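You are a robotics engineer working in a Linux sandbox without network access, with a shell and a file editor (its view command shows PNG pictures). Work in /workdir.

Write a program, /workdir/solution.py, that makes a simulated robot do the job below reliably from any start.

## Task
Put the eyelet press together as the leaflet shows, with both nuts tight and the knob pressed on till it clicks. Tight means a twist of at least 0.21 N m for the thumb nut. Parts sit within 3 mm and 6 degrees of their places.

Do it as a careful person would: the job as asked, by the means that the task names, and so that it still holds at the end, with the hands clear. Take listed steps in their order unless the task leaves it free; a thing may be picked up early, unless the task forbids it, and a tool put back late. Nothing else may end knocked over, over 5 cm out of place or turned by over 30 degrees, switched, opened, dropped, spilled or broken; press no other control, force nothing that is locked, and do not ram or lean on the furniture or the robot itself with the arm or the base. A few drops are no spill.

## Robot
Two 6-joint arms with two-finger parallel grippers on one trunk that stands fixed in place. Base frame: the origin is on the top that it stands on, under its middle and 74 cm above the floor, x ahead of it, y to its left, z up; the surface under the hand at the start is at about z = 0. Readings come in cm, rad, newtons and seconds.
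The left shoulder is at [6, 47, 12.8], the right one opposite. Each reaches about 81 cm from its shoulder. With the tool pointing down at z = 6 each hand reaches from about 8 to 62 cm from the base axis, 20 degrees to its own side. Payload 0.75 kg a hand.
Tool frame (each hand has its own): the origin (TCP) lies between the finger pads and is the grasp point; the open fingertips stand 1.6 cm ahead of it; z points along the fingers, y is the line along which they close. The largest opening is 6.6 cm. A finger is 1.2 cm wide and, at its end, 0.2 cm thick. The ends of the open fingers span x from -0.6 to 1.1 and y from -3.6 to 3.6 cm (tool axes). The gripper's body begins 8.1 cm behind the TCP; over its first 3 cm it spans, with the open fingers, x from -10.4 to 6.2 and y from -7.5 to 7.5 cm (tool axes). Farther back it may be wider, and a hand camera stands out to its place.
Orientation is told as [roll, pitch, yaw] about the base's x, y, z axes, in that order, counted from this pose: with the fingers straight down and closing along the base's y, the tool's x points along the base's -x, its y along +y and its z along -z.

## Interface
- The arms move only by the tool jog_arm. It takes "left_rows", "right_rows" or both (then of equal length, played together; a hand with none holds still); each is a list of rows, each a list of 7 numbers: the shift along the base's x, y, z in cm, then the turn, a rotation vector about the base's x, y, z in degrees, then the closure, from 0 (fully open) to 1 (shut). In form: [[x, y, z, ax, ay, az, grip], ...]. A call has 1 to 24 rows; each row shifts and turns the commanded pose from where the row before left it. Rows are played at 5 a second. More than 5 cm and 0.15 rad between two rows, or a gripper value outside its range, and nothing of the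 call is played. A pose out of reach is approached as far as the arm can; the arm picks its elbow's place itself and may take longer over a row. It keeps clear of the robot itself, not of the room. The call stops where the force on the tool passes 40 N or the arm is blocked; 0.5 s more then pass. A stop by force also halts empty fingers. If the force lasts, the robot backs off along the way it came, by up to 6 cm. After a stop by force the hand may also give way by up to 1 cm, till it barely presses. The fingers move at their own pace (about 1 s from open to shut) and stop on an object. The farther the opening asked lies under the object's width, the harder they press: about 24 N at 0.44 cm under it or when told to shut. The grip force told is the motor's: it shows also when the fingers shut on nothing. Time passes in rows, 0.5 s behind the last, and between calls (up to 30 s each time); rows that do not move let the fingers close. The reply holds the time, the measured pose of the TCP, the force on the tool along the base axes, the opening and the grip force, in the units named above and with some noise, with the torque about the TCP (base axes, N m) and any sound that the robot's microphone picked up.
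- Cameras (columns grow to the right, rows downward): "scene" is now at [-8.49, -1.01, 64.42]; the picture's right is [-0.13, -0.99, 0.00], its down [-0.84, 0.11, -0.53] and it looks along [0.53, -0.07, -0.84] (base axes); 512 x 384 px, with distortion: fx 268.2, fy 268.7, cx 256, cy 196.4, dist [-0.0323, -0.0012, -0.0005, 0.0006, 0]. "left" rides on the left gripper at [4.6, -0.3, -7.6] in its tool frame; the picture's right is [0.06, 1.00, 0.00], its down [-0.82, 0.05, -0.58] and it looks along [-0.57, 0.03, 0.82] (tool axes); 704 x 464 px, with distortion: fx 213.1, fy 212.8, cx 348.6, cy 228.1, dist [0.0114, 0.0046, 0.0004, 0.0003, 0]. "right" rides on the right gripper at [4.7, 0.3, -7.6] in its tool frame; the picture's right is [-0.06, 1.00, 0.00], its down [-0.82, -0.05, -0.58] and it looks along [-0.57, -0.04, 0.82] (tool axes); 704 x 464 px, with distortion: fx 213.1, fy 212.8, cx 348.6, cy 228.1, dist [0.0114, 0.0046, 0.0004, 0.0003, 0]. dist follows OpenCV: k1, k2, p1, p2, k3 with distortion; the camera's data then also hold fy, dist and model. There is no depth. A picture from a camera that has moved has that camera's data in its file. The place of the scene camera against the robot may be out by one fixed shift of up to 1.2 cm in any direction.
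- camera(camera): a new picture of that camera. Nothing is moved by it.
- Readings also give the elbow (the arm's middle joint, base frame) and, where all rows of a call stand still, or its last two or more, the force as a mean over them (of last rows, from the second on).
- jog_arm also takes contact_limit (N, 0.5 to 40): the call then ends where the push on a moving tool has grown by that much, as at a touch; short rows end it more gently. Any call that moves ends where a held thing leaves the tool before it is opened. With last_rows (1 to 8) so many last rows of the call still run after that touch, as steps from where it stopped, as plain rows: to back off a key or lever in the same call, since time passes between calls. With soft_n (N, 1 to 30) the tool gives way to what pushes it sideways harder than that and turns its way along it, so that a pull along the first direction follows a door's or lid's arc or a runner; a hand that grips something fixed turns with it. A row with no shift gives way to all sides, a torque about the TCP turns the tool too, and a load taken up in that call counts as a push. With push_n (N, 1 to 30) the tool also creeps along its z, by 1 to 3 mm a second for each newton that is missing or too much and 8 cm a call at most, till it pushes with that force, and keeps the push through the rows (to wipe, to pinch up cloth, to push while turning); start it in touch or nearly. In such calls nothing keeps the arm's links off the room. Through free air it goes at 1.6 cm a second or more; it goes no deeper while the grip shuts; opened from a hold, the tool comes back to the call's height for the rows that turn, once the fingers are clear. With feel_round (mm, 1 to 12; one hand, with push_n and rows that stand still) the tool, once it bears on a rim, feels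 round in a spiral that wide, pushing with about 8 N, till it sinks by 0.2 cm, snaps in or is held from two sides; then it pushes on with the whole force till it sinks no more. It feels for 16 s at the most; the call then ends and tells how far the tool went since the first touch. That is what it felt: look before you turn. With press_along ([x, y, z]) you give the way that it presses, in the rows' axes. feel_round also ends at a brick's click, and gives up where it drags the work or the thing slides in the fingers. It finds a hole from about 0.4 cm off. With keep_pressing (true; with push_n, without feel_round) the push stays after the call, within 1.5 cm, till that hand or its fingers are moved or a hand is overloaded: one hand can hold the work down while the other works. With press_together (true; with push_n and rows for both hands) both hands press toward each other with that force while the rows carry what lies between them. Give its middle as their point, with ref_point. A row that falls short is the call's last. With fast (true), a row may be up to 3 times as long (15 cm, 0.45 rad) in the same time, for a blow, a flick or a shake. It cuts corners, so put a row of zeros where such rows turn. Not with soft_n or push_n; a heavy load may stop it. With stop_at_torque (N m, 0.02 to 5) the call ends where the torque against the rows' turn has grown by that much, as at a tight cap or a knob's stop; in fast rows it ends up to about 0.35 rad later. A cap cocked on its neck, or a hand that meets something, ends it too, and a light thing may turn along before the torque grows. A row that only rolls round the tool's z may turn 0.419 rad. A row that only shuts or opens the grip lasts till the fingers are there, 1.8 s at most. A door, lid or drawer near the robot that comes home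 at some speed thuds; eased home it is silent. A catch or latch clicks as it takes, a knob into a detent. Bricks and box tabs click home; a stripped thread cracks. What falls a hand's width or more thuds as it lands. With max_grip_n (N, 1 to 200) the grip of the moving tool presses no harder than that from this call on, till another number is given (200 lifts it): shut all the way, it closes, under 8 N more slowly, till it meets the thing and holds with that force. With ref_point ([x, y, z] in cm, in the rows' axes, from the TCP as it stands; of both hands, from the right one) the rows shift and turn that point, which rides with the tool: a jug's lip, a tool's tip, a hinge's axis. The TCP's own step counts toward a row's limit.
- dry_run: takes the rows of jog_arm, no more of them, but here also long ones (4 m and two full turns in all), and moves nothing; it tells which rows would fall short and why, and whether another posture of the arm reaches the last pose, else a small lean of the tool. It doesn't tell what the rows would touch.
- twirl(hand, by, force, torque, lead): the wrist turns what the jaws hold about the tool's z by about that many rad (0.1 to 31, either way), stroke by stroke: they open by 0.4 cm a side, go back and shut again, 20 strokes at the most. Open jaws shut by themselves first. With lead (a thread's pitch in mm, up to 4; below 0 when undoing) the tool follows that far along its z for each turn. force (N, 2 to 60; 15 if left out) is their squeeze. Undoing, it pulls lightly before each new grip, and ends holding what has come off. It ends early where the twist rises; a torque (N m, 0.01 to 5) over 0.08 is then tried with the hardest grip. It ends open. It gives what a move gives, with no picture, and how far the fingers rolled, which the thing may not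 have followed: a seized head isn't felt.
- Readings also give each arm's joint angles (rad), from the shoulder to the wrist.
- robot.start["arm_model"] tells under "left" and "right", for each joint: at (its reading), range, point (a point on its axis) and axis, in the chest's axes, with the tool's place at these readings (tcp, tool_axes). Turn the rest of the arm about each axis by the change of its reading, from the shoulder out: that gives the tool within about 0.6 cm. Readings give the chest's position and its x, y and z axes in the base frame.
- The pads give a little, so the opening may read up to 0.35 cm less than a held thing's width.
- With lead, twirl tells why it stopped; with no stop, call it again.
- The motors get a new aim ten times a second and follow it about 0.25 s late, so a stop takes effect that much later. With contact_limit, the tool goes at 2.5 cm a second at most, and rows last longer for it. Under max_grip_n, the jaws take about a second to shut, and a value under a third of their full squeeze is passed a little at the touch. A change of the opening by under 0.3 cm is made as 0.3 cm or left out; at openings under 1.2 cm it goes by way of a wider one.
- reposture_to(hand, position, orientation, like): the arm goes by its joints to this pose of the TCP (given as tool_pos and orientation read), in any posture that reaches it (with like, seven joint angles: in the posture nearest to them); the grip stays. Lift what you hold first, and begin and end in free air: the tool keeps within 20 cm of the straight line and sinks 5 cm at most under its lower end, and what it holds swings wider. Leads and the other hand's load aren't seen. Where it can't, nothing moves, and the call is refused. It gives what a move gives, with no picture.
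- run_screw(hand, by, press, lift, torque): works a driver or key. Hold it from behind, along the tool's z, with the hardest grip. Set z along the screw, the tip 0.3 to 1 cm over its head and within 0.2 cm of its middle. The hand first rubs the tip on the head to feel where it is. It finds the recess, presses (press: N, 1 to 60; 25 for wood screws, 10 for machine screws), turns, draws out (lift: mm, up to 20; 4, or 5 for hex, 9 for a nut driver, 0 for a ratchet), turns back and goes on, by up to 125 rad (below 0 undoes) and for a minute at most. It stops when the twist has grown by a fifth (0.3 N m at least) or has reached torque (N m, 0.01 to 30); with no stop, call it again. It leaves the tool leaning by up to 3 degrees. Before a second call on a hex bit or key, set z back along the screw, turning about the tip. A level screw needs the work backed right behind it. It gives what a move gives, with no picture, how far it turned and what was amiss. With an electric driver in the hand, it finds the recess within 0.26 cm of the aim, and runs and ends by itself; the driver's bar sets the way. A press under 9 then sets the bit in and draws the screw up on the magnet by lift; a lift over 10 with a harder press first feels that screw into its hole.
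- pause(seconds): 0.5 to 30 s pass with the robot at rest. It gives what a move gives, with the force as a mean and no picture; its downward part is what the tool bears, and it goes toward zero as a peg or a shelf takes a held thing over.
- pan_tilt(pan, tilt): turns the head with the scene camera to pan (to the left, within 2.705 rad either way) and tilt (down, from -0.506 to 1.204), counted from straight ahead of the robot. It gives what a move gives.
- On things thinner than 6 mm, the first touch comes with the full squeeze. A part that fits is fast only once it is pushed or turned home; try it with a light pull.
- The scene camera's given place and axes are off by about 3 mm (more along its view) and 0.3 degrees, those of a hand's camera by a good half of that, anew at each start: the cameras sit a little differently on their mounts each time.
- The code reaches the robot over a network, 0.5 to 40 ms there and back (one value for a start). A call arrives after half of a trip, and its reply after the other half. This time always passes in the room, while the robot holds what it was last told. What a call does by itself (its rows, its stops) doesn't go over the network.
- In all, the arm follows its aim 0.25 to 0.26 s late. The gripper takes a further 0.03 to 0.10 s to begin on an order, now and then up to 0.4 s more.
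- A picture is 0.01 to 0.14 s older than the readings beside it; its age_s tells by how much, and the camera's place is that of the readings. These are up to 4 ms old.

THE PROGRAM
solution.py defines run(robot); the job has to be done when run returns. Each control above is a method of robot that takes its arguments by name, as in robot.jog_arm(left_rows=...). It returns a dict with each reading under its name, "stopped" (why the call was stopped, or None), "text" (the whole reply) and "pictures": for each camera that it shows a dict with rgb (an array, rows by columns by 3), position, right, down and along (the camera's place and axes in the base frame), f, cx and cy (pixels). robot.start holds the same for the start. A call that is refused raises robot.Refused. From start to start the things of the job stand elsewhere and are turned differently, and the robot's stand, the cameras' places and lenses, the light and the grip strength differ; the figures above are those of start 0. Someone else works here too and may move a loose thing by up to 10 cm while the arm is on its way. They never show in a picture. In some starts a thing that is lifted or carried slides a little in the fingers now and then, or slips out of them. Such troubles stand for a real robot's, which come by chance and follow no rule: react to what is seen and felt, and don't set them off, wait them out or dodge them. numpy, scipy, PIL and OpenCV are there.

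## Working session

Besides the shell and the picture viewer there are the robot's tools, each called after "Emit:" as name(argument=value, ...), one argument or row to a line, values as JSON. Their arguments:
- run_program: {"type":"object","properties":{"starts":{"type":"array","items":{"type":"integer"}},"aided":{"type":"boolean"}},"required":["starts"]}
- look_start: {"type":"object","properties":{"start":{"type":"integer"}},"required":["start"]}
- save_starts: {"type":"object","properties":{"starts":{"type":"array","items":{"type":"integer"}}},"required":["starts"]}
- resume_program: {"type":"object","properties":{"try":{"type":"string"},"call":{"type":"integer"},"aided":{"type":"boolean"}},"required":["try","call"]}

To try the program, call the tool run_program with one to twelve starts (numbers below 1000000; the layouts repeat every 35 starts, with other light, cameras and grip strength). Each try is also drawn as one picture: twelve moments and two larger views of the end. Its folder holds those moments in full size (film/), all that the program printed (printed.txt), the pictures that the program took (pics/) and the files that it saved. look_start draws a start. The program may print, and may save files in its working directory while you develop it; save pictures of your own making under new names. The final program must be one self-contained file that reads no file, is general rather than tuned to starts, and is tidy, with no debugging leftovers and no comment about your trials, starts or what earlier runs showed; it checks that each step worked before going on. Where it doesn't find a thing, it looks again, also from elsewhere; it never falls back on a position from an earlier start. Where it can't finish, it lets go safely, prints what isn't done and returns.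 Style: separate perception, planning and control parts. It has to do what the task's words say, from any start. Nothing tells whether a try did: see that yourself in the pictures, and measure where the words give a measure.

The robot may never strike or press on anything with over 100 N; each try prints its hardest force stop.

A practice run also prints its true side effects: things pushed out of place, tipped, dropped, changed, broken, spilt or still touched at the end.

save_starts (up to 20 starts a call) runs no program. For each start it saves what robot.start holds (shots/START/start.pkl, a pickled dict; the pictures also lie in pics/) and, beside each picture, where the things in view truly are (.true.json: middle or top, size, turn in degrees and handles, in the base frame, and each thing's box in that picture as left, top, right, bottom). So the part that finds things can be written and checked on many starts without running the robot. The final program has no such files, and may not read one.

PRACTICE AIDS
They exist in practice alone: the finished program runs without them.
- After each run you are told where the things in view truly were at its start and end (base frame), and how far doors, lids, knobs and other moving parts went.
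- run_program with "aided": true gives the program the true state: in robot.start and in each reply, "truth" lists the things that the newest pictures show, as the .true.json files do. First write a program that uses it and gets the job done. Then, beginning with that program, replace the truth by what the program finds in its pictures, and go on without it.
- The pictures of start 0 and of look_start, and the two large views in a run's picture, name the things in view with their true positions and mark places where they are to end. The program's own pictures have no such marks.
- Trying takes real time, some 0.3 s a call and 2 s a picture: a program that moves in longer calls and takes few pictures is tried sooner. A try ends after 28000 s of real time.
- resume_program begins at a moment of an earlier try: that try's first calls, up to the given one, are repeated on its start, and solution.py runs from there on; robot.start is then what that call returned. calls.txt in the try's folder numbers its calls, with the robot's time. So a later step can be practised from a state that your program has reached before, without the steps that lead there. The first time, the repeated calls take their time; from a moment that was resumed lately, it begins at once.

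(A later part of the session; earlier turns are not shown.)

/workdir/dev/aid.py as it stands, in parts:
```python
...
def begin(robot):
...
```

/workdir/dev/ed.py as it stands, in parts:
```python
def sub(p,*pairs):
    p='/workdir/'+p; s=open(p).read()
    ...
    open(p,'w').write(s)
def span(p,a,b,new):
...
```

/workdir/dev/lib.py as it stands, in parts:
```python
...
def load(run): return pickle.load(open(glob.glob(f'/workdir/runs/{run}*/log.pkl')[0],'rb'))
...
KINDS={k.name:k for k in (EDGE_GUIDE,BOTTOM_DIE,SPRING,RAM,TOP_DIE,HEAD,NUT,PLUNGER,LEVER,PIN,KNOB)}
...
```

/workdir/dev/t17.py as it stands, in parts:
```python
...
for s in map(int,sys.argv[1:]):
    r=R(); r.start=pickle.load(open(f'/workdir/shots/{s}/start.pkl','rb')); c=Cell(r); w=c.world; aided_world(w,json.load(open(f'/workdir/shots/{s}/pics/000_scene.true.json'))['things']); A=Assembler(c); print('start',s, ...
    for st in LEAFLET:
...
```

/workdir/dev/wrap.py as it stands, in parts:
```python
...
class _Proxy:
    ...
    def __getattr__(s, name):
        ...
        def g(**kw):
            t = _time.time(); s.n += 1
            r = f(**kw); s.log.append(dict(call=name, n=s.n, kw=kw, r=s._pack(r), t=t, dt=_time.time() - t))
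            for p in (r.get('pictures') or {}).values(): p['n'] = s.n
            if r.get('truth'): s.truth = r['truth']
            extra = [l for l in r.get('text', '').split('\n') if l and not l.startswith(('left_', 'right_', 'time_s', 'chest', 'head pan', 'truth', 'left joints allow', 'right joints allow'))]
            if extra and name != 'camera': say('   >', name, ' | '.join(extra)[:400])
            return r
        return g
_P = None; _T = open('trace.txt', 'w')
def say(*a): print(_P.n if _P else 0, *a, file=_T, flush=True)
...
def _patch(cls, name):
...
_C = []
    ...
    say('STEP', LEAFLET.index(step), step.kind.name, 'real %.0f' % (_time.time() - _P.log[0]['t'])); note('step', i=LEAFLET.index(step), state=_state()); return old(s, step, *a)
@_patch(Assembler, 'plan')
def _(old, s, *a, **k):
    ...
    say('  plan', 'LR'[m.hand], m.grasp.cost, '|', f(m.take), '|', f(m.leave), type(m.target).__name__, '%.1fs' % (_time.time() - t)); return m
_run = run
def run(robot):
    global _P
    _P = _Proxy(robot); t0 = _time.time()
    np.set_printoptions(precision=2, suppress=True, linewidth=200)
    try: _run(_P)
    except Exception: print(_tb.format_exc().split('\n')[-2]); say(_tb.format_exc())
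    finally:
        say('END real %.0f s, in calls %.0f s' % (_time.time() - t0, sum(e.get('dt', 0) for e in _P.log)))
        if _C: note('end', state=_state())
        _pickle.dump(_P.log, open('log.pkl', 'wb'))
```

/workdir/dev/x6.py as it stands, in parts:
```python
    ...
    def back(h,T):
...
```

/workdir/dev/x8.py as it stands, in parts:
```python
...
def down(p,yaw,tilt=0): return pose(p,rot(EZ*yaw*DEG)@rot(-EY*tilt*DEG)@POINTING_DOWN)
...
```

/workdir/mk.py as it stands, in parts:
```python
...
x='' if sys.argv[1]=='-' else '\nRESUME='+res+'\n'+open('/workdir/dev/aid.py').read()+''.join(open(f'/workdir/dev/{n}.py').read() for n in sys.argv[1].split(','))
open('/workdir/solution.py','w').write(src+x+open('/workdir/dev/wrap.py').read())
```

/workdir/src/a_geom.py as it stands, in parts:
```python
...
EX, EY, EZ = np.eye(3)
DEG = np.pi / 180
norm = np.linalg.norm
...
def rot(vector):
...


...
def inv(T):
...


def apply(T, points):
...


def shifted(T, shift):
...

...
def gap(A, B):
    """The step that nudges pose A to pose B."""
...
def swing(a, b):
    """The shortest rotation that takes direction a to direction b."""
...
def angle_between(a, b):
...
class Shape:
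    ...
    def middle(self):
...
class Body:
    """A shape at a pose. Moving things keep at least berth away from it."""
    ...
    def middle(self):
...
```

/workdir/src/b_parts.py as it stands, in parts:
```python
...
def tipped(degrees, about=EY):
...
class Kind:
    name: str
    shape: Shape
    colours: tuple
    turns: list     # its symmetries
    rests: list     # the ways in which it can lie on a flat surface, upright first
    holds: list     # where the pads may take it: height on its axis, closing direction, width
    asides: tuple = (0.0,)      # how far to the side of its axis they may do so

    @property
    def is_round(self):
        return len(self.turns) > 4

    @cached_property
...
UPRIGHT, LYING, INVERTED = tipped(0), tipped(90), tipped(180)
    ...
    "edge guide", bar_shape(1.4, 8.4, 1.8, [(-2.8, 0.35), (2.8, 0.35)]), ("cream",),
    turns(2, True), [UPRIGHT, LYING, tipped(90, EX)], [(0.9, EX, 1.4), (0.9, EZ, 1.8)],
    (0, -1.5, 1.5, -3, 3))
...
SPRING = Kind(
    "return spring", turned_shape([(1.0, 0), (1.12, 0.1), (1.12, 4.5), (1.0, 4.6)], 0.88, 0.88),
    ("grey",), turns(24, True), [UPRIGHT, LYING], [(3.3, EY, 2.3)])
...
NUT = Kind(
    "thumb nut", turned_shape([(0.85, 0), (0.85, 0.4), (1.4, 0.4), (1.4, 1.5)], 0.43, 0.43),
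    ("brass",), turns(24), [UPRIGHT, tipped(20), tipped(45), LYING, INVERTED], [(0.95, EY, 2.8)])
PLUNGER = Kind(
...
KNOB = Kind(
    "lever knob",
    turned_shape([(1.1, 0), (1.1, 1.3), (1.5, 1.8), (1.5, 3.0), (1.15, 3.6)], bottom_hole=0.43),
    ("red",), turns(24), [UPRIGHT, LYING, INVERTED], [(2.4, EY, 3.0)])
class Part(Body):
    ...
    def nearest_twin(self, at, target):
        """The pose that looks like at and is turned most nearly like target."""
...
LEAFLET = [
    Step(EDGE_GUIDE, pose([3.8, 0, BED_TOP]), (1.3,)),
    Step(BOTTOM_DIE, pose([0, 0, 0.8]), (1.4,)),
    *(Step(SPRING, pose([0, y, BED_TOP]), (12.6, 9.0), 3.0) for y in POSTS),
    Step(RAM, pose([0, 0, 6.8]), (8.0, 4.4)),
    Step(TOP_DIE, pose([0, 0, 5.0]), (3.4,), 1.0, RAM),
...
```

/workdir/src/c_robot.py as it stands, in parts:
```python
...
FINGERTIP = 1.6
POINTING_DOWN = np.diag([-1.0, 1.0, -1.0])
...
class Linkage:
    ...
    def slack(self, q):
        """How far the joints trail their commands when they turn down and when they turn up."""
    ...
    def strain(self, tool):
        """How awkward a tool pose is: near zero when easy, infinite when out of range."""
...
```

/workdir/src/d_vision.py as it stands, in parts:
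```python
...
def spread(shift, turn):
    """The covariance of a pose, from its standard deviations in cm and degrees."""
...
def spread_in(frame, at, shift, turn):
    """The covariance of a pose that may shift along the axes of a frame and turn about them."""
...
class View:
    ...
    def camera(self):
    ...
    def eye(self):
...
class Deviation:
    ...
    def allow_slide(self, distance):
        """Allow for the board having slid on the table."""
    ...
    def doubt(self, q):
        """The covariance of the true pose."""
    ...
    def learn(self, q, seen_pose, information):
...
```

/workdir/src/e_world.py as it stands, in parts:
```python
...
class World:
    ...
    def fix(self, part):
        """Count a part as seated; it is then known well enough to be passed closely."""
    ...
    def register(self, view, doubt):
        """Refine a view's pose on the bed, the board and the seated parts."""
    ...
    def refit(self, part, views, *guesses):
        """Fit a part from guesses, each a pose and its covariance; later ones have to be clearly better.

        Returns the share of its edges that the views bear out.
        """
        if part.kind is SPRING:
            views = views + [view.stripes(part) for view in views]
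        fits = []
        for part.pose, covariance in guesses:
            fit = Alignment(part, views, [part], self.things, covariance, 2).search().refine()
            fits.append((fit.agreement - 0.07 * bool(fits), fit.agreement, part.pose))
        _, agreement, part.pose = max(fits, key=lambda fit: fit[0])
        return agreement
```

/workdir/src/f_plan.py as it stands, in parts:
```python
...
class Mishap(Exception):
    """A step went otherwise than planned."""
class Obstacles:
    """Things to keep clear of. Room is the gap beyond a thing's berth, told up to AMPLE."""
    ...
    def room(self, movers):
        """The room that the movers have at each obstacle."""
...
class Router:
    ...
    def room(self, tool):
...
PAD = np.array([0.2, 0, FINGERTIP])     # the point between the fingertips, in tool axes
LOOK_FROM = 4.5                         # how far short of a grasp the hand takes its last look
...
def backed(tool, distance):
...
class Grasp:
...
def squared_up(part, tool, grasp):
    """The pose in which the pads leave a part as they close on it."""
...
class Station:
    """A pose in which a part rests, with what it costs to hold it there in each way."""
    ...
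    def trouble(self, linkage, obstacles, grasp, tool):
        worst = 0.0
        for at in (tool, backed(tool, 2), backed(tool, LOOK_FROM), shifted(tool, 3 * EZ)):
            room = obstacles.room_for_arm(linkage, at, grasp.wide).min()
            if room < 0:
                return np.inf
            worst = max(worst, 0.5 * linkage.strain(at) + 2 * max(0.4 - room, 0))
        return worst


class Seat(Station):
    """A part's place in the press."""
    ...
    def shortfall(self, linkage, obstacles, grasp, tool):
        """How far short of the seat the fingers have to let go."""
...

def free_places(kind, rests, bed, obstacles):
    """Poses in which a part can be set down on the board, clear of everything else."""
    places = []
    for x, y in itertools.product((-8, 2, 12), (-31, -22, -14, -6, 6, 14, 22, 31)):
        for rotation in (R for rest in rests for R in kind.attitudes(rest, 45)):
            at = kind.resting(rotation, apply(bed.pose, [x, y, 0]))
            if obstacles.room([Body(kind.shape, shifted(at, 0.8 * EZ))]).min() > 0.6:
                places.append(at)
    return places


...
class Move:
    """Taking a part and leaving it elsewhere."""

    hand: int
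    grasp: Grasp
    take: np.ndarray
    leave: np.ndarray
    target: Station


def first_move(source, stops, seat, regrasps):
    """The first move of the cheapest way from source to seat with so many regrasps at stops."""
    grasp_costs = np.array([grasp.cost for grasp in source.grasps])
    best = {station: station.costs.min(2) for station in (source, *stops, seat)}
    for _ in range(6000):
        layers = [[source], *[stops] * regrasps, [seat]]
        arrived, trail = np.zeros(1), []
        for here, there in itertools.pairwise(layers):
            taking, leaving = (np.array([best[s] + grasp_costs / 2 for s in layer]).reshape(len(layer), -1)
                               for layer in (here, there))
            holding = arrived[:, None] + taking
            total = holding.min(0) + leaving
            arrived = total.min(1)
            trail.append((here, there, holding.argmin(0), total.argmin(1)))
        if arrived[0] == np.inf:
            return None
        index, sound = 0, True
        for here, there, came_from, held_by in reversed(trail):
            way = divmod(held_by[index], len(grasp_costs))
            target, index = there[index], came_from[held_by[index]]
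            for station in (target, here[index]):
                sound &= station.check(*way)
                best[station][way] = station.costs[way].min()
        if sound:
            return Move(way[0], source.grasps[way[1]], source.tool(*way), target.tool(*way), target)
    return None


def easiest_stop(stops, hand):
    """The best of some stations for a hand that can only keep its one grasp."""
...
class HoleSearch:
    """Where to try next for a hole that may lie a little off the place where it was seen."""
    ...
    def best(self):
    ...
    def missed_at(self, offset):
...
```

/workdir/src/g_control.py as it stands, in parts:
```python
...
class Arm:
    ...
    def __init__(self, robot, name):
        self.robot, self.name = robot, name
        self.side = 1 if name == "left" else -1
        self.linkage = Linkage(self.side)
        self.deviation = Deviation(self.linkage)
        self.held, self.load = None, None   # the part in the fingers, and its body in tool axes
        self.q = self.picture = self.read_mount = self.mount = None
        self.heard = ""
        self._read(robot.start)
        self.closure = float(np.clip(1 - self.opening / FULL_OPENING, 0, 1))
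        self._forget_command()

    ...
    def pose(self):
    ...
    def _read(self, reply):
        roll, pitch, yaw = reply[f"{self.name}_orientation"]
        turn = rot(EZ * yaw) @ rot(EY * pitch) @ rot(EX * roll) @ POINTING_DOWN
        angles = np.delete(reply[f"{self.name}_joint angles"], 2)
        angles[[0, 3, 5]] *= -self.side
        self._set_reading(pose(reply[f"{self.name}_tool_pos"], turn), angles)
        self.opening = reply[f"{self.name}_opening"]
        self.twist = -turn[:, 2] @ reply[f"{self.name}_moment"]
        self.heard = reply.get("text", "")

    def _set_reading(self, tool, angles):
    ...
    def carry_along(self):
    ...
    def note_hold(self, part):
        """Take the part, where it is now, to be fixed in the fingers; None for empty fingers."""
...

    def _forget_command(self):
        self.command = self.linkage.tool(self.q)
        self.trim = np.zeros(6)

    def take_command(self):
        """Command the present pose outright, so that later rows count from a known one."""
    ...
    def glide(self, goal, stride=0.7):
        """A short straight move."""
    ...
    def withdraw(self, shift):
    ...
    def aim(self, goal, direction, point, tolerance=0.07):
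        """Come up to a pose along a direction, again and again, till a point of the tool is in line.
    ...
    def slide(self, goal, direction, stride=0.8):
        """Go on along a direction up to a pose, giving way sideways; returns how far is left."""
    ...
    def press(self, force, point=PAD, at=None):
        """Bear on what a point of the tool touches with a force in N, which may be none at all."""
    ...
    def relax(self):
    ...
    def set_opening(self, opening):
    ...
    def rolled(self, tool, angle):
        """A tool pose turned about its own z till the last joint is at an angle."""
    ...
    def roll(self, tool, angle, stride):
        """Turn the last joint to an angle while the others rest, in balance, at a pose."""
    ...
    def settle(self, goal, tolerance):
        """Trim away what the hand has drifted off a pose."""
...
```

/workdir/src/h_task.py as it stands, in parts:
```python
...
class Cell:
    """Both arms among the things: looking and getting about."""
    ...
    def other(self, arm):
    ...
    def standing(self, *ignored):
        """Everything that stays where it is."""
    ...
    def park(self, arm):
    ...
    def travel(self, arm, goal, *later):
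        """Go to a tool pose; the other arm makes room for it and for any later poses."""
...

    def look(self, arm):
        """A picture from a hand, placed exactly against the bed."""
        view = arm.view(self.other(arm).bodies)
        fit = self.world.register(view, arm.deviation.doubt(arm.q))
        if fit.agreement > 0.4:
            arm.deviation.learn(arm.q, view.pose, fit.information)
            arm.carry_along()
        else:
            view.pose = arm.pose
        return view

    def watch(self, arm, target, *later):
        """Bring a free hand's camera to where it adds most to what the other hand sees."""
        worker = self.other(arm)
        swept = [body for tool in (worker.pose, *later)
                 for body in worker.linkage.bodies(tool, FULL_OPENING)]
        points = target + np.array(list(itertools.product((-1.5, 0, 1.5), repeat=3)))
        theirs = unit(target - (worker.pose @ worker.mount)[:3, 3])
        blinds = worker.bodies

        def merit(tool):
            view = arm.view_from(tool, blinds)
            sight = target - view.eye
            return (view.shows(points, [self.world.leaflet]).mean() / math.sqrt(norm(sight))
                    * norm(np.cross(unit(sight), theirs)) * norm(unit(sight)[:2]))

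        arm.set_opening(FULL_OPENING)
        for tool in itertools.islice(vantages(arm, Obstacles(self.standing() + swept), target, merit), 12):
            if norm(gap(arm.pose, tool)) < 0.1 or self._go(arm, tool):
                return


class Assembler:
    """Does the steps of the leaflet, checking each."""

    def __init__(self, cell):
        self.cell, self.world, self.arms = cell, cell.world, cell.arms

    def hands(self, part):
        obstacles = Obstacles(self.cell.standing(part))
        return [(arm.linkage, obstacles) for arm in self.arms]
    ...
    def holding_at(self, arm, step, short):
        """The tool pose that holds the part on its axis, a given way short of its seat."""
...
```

View /workdir/view/a.png

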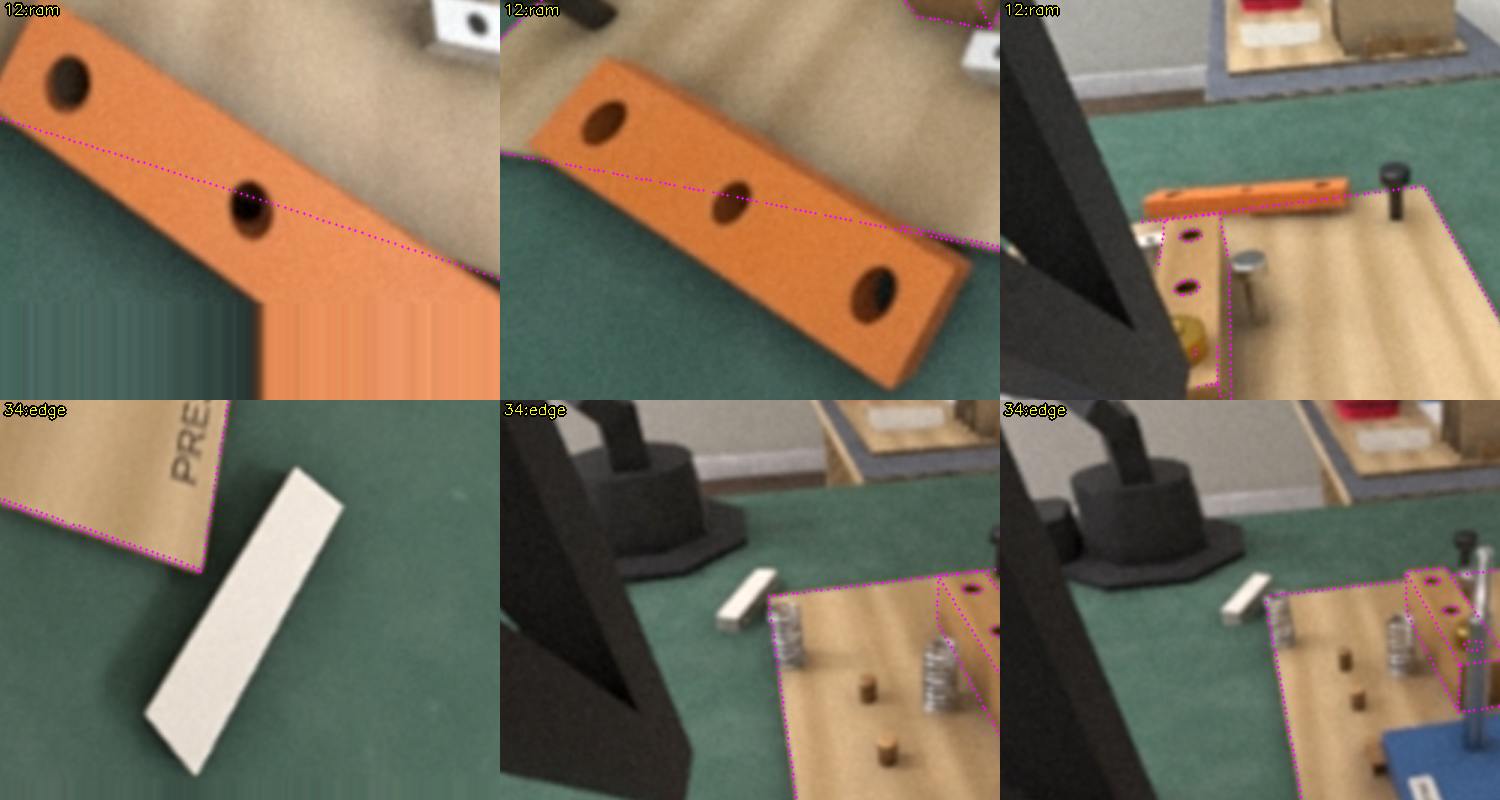

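```bash
cd /workdir && python3 - <<'E'
exec(open('dev/ed.py').read())
s=open('src/b_parts.py').read().replace('[UPRIGHT, LYING, tipped(90, EX)]','[UPRIGHT, tipped(90, EX), LYING]').replace('[UPRIGHT, tipped(20), tipped(45), LYING, INVERTED]','[UPRIGHT, LYING, INVERTED, tipped(20), tipped(45)]').replace('the ways in which it can lie on a flat surface, upright first','the ways in which it can lie; it may be set down in the first two'); open('src/b_parts.py','w').write(s)
sub('src/f_plan.py','shifted(tool, 3 * EZ)):','shifted(tool, LIFT * EZ)):','''HOVER = ''','''LIFT = 1.5                              # how far a part is lifted straight up, at least
HOVER = ''',
'''def free_places(''','''def levelled(part):
    """The pose of a part that leans a little, set level, as the pads will do; else its own."""
    up = part.pose[2, :3]
    level = max((rest[2] @ turn for rest in part.kind.rests[:2] for turn in part.kind.turns),
                key=lambda way: way @ up)
    turn = swing(level, up) if angle_between(level, up) < 20 * DEG else np.eye(3)
    return part.pose @ pose(part.shape.middle - turn @ part.shape.middle, turn)


def free_places(''',
'''    take: np.ndarray
    leave: np.ndarray
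''','''    take: np.ndarray    # the tool's poses
    leave: np.ndarray
''',
'def first_move(source, stops','def first_move(sources, stops','from source to seat with','from a source to the seat with','in source.grasps])','in seat.grasps])','(source, *stops, seat)}','(*sources, *stops, seat)}','[[source], *[stops]','[sources, *[stops]',
'''            return Move(way[0], source.grasps[way[1]], source.tool(*way), target.tool(*way), target)''',
'''            take, leave = sources[index].tool(*way), target.tool(*way)
            return Move(way[0], seat.grasps[way[1]], take, leave, target)''')
sub('src/g_control.py','''        self.heard = ""
''','''        self.sounds = []
''','''        self.heard = reply.get("text", "")
''','''        if reply.get("heard"):
            self.sounds.append(str(reply["heard"]))
''','''        self.command = self.linkage.tool(self.q)
        self.trim''','''        self.command = self.linkage.tool(self.q + self.linkage.slack(self.q).mean(0))
        self.trim''')
span('src/h_task.py','    def look(self','    def watch(','''    def look(self, arm):
        """A picture from a hand, placed exactly against the bed."""
        view = arm.view(self.other(arm).bodies)
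        fit = self.world.register(view, arm.deviation.doubt(arm.q))
        if fit.agreement < 0.5:
            near, view.pose = fit.agreement, arm.pose
            fit = self.world.register(view, arm.deviation.doubt(arm.q) + spread((1, 1, 0.2), (0.5, 0.5, 1)))
            if fit.agreement < max(near + 0.1, 0.5):
                view.pose = arm.pose
                return view
            for each in self.arms:
                each.deviation.allow_slide(0.5)
        arm.deviation.learn(arm.q, view.pose, fit.information)
        arm.carry_along()
        return view

    def both_look(self):
        return [self.look(arm) for arm in self.arms]

''')
span('src/h_task.py','class Assembler',None,'''class Handler:
    """Takes up loose parts and sets them down."""

    def __init__(self, cell):
        self.cell, self.world, self.arms = cell, cell.world, cell.arms

    def hands(self, part):
        obstacles = Obstacles(self.cell.standing(part))
        return [(arm.linkage, obstacles) for arm in self.arms]

    def stops(self, part, rests, grasps=None):
        hands = self.hands(part)
        return [Station(part.kind, at, hands, grasps)
                for at in free_places(part.kind, rests, self.world.bed, hands[0][1])]

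    def plan(self, step, part):
        """The next move: to the seat, or else to a stop where the part can be taken anew."""
        kind, hands = part.kind, self.hands(part)
        sources = [Station(kind, at, hands) for at in (part.pose, levelled(part))]
        seat = Seat(step, self.world.seat(step), hands)
        for regrasps in range(3):
            move = first_move(sources, self.stops(part, kind.rests[:regrasps]), seat, regrasps)
            if move:
                return move
        raise Mishap(f"no way to take the {kind.name} to its place")

    def grip(self, arm, part, move):
        expected = part.pose
        arm.set_opening(move.grasp.wide)
        self.cell.travel(arm, backed(move.take, LOOK_FROM), move.take)
        views = [self.cell.look(arm)]
        if self.world.refit(part, views, (expected, spread((0.4, 0.4, 0.06), (0.2, 0.2, 3)))) < 0.4:
            raise Mishap(f"the {part.kind.name} is not where it was")
        take = part.nearest_twin(part.pose, expected) @ inv(expected) @ move.take
        arm.glide(backed(take, 3.0))
        arm.aim(backed(take, 2.3), take[:3, 2], PAD, 0.15)
        arm.slide(take, take[:3, 2], 1.3)
        arm.set_opening(0)
        if abs(arm.opening + 0.15 - move.grasp.width) > 0.4:
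            raise Mishap(f"the fingers missed the {part.kind.name}")
        part.pose = squared_up(part, arm.pose, move.grasp)
        arm.note_hold(part)

    def lift(self, arm, direction=EZ):
        """Draw the held part straight out of whatever it lies on or in."""
        part = arm.held
        obstacles = Obstacles(self.cell.standing(part))
        clear = (way for way in np.arange(LIFT, 14, 0.5)
                 if obstacles.room([Body(part.shape, shifted(part.pose, (way - 0.8) * direction))]).min() > -0.1)
        arm.withdraw(next(clear, LIFT) * direction)

    def measure_hold(self, arm):
        part, pads = arm.held, arm.pose @ pose(EZ)
        views = self.cell.both_look()
        as_taken = spread_in(pads, part.pose, (0.1, 0.07, 0.1), (0.2, 0.35, 0.2))
        slid = spread_in(pads, part.pose, (0.5, 0.08, 0.5), (0.7, 8, 0.7))
        if self.world.refit(part, views, (part.pose, as_taken), (part.pose, slid)) < 0.3:
            raise Mishap(f"the {part.kind.name} has moved in the fingers")
        arm.note_hold(part)

    def line_up(self, arm, at):
        """Bring the held part to a pose nearby, by sight."""
        for _ in range(3):
            self.measure_hold(arm)
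            ready = arm.holding_at(at)
            turn = norm(gap(arm.pose, ready)[3:])
            if turn > 6 * DEG:
                self.cell.travel(arm, ready)
            else:
                arm.glide(ready)
            if turn < 3 * DEG:
                return

    def let_go(self, arm):
        arm.note_hold(None)
        arm.set_opening(arm.opening + 0.85)
        arm.withdraw(-3 * arm.pose[:3, 2])

    def set_down(self, arm, stop, tool):
        part = arm.held
        self.cell.travel(arm, shifted(tool, LIFT * EZ), tool)
        self.cell.watch(self.cell.other(arm), part.middle, tool)
        self.line_up(arm, shifted(stop.pose, 1.2 * EZ))
        arm.aim(arm.holding_at(shifted(stop.pose, 0.5 * EZ)), -EZ, PAD, 0.15)
        arm.slide(arm.holding_at(shifted(stop.pose, -0.15 * EZ)), -EZ, 0.4)
        self.let_go(arm)
        if self.world.refit(part, self.cell.both_look(), (stop.pose, spread((0.3, 0.3, 0.05), (0.2, 0.2, 3)))) < 0.4:
            raise Mishap(f"the {part.kind.name} did not stay where it was put")

    def put_aside(self, arm):
        """Set the held part down wherever that is easiest with the present hold."""
        part, hand = arm.held, self.arms.index(arm)
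        grasps = [Grasp(inv(arm.load.pose), arm.opening, 0)]
        for rest in part.kind.rests:
            stop = easiest_stop(self.stops(part, [rest], grasps), hand)
            if stop:
                return self.set_down(arm, stop, stop.tool(hand, 0))
        raise Mishap(f"no place to set the {part.kind.name} down")


class Assembler:
    """Does the steps of the leaflet, checking each."""

    ATTEMPTS = 7
    TIGHT = 0.21        # N m
    LEAD = 0.02         # how far a nut advances for each rad

    def __init__(self, cell):
        self.cell, self.world, self.arms = cell, cell.world, cell.arms
        self.handler = Handler(cell)
        self.clicked = False

    def thread(self, arm, step, gate):
        """Get the part's leading end through a gate, by gentle tries."""
        seat = self.world.seat(step)
        axis, search = seat[:3, 2], HoleSearch(seat[:3, 2])
        for attempt in range(12):
            if attempt % 3 == 0:
                self.handler.line_up(arm, shifted(seat, (gate + 1.0) * axis))
            before, within = (arm.holding_at(shifted(seat, (gate + way) * axis + search.best()))
                              for way in (0.3, -0.4))
            arm.aim(before, -axis, arm.load.pose[:3, 3])
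            if arm.slide(within, -axis) < 0.18:
                return
            search.missed_at(gap(seat, arm.held.pose)[:3])
            arm.glide(shifted(arm.pose, 0.6 * axis))
        raise Mishap(f"the {step.kind.name} would not go in")

    def run_in(self, arm, step, short):
        """Slide a threaded part on till it is a given way short of its seat."""
        seat = self.world.seat(step)
        for attempt in range(4):
            if attempt == 2:
                self.handler.measure_hold(arm)
            left = arm.slide(arm.holding_at(seat @ pose((short - 0.08) * EZ)), -seat[:3, 2])
            if left < 0.26:
                return
        raise Mishap(f"the {step.kind.name} stuck {left:.1f} cm short")

    def insert(self, arm, step, move):
        seat = move.target
        release = seat.shortfall(*seat.hands[move.hand], move.grasp, move.leave)
        self.cell.travel(arm, shifted(move.leave, (step.gates[0] + HOVER) * seat.axis), move.leave)
        for gate, stop in zip(step.gates, [gate + 0.9 for gate in step.gates[1:]] + [release]):
            self.cell.watch(self.cell.other(arm), apply(seat.pose, gate * EZ), move.leave)
            self.thread(arm, step, gate)
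            self.run_in(arm, step, stop)

    def come_down(self, arm, tool, opening):
        """Bring empty fingers to a pose on the press, along their own axis."""
        arm.set_opening(opening)
        self.cell.travel(arm, backed(tool, 2.5))
        self.cell.look(arm)
        arm.aim(backed(tool, 1.3), tool[:3, 2], PAD, 0.1)
        arm.slide(tool, tool[:3, 2], 0.7)

    def stroke(self, arm, tool, angles, limit):
        """Grip a nut and roll the wrist through some angles, till the twist passes a limit.

        Returns the twists felt, and whether the nut held the hand back.
        """
        tool = arm.rolled(tool, angles[0])
        arm.roll(tool, angles[0], 0.41)
        arm.settle(tool, 0.11)
        arm.set_opening(0)
        if abs(arm.opening - 2.6) > 0.4:
            raise Mishap("the fingers missed the thumb nut")
        twists, held_back = [], False
        for angle in angles[1:]:
            arm.roll(tool, angle, 0.25)
            twists.append(arm.twist)
            held_back = arm.twist > limit or norm(gap(tool, arm.pose)[:2]) > 0.35
            if held_back:
                break
        arm.set_opening(3.9)
        return twists, held_back

    def tighten(self, step):
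        """Run a nut down, then twist it till the twist, less the friction of running, is enough."""
        seat = self.world.seat(step)
        arm = min(self.arms, key=lambda each: norm(each.linkage.shoulder - seat[:3, 3]))
        last = arm.rolled(seat @ pose((0.6 + FINGERTIP) * EZ, POINTING_DOWN), 0)
        self.cell.park(self.cell.other(arm))
        self.come_down(arm, backed(last, step.snug), 3.9)
        left, running = step.snug, []
        for _ in range(14):
            angles = np.linspace(-2.8, 2.8, 5 if left > 0.12 else 15)
            twists, held_back = self.stroke(arm, backed(last, max(left - 0.05, 0)), angles, 0.27)
            left -= self.LEAD * (angles[len(twists)] - angles[0])
            running += twists[:-1]
            if held_back:
                peak = max(max(self.stroke(arm, last, 0.06 * np.arange(8), np.inf)[0]) for _ in range(2))
                twist = peak - np.median(running or [0.1])
                print(f"thumb nut twisted to {twist:.2f} N m")
                if twist >= self.TIGHT:
                    arm.settle(last @ pose(rotation=rot(arm.q[5] * EZ)), 0.2)
                    return arm.withdraw(4 * EZ)
        raise Mishap("the thumb nut did not get tight")

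    def press_till_click(self, arm, axis, point, forces):
        start = arm.pose
        for force in forces:
            if not self.heard_click():
                sunk = gap(start, arm.pose)[:3] @ axis
                arm.press(-force * axis, point, shifted(start, sunk * axis))
        arm.relax()

    def heard_click(self):
        return any("snap" in sound or "click" in sound for arm in self.arms for sound in arm.sounds)

    def press_knob(self, step):
        """Press a knob that rests on its rod with the tips of the shut fingers."""
        seat = self.world.seat(step)
        top = seat @ pose((step.snug + 2 * KNOB.shape.middle[2]) * EZ, POINTING_DOWN)
        options = [(arm, top @ pose(rotation=tipped(yaw, EZ) @ tipped(lean)) @ pose(-PAD), lean)
                   for arm in self.arms for yaw in range(0, 360, 30) for lean in (0, 15, 30, -15, -30)]
        arm, tool, _ = min(options, key=lambda o: o[0].linkage.strain(backed(o[1], 3)) + abs(o[2]) / 30)
        self.come_down(arm, tool, 0)
        self.press_till_click(arm, seat[:3, 2], PAD, (6, 12, 17, 22, 27, 32))
        arm.withdraw(3 * EZ)
        if not self.heard_click():
            raise Mishap("the lever knob did not click")

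    def check_seat(self, step, part, short=0.0):
        seat = self.world.seat(step) @ pose(short * EZ)
        agreement = self.world.refit(part, self.cell.both_look(), (seat, spread(0.1, 0.5)))
        error = gap(seat, part.nearest_twin(part.pose, seat))
        if agreement < 0.3 or norm(error[:3]) > 0.25 or norm(error[3:]) > 5 * DEG:
            raise Mishap(f"the {part.kind.name} does not sit in its place")

    def bring(self, step, part):
        """Take a loose part to its seat, with stops on the way where it needs another grasp."""
        for _ in range(4):
            move = self.handler.plan(step, part)
            arm = self.arms[move.hand]
            self.handler.grip(arm, part, move)
            self.handler.lift(arm)
            if isinstance(move.target, Seat):
                for each in self.arms:
                    each.sounds.clear()
                self.insert(arm, step, move)
                if step.kind is KNOB:
                    self.press_till_click(arm, move.target.axis, arm.load.middle, (6, 11, 15, 18, 21))
                return self.handler.let_go(arm)
            self.handler.set_down(arm, move.target, move.leave)
        raise Mishap(f"the {part.kind.name} could not be brought to its place")

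    def finish(self, step, part):
        if step.kind is NUT:
            self.check_seat(step, part, step.snug)
            self.tighten(step)
        if step.kind is KNOB and not self.heard_click():
            self.check_seat(step, part, step.snug)
            self.press_knob(step)
        self.check_seat(step, part)
        self.world.fix(part)

    def recover(self, step, part):
        """Free both hands after a mishap."""
        for arm in self.arms:
            if arm.held and arm.opening > 0.4:
                self.handler.lift(arm)
                self.handler.put_aside(arm)
            elif arm.held or arm.closure == 1:
                self.handler.let_go(arm)
            arm.take_command()
        self.cell.search(part)

    def do(self, step):
        part = next(p for p in self.world.parts if p.kind is step.kind and p not in self.world.seated)
        for attempt in range(self.ATTEMPTS):
            try:
                if attempt:
                    self.recover(step, part)
                self.bring(step, part)
                return self.finish(step, part)
            except Mishap as mishap:
                print(f"{mishap}; trying again")
        raise Mishap(f"the {step.kind.name} could not be fitted")
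''')
sub('src/g_control.py','''    def _forget_command(''','''    def holding_at(self, at):
        """The tool pose that puts the held part at a pose, or at its nearest twin."""
        self.carry_along()
        self.held.pose = self.held.nearest_twin(self.held.pose, at)
        self.note_hold(self.held)
        return at @ inv(self.load.pose)

    def _forget_command(''')
sub('src/e_world.py','''        if part.kind is SPRING:
''','''        part.pose = guesses[0][0]
        if part.kind is SPRING:
''')
sub('dev/wrap.py',"@_patch(Assembler, 'plan')","@_patch(Handler, 'plan')","""            if r.get('truth'): s.truth = r['truth']
""","""            if r.get('truth'): s.truth = r['truth']; _moved(s.truth)
""","_P = None;","""_LAST = {}
def _moved(th):
    held = [a.held.kind.name for a in _C[0].arms if a.held] if _C else []
    for t in th:
        c = np.array(t.get('centre') or t.get('top')); old = _LAST.setdefault(t['name'], []); n = 2 if t['name'] in ('thumb nut', 'return spring') else 1
        if t['name'] not in [s.kind.name for s in LEAFLET] + ['press bed', 'press kit board', 'press leaflet']: continue
        d = [norm(c - o['centre']) for o in old]
        if len(old) < n and min(d, default=9) > 1.5: old.append(t); continue
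        i = int(np.argmin(d))
        if n == 2 and d[i] > .6 and len(old) == 2:
            same = [k for k in range(2) if any(u is not t and u['name'] == t['name'] and norm(np.array(u['centre']) - old[k]['centre']) < .6 for u in th)]
            if same: i = 1 - same[0]
        if (d[i] > .45 or abs(t['tilt'] - old[i]['tilt']) > 8):
            if t['name'] not in held: say('   TRUTH', t['name'], old[i]['centre'], '->', t['centre'], t['tilt'], t['yaw'])
            old[i] = t
_P = None;""","    _P = _Proxy(robot); t0","    _P = _Proxy(robot); _moved(_P.truth or []); t0",
"_run = run","""@_patch(Assembler, 'stroke')
def _(old, s, arm, tool, *a):
    r = old(s, arm, tool, *a); say('   stroke', np.array(r[0]), r[1], gap(tool, arm.pose)[:3]); return r
_run = run""")
open('dev/x9.py','w').write('''def _search(c,part):
    for a in c.arms: c.park(a)
    c.robot.camera(camera='scene'); th=list(_P.truth)
    for a in c.arms: c.look(a); th+=[t for t in _P.truth if not any(u['name']==t['name'] and norm(np.array(u['centre'])-t['centre'])<1 for u in th)]
    for k in KINDS.values():
        ts=[t for t in th if t['name']==k.name and not any(p.kind is k and norm(p.middle-t['centre'])<1.4 for p in c.world.seated)]; ps=[p for p in c.world.parts if p.kind is k and p not in c.world.seated]
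        for p,t in zip(ps,ts):
            R=rot(EZ*(t['yaw']+90)*DEG)@tipped(-t['tilt']); p.pose=pose(np.array(t['centre'])-R@k.shape.middle,R)
Cell.search=_search
Assembler.ATTEMPTS=3
def run(robot):
    c=begin(robot); A=Assembler(c)
    for st in LEAFLET[len(c.world.seated):]: A.do(st)
    for a in c.arms: c.park(a)
''')
for f in ('t17','t31'):
    s=open(f'dev/{f}.py').read().replace('A=Assembler(c)','A=Handler(c)'); open(f'dev/{f}.py','w').write(s)
E
K="guide bar nut" python3 dev/t17.py 12 31 34; grep -h register runs/02[479]*/trace.txt | awk '{print $(NF-1)}' | sort -n | awk '{a[NR]=$1} END{print a[1],a[2],a[3],a[5],a[int(NR/2)],a[NR]}'
```

```text
start 12 [29.  2.]
start 31 [19.  2.]
  no way to take the thumb nut to its place 28.5s
start 34 [29. -8.]
  edge guide     0 c 1.1749999999999998 w 1.8 | lean 40 az   65 q5   19 str 0.0 | lean 50 az   45 q5 -140 str 0.5 [-8. 22.  4.] 35.6s
  edge guide     1 c 0.5 w 1.4 | lean 50 az  135 q5  -91 str 1.1 | lean 40 az -135 q5   -6 str 0.0 [  2. -22.   1.] 7.9s
  edge guide     1 c 0.5 w 1.4 | lean  0 az  -90 q5  -11 str 0.0 | lean  0 az  -45 q5  -34 str 0.0 [4. 0. 3.] 0.3s
0.50 0.67 0.69 0.70 0.82 0.91
```

```bash
cd /workdir && python3 mk.py x9 && python3 -c "import solution"
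```

```text
(no output)
```

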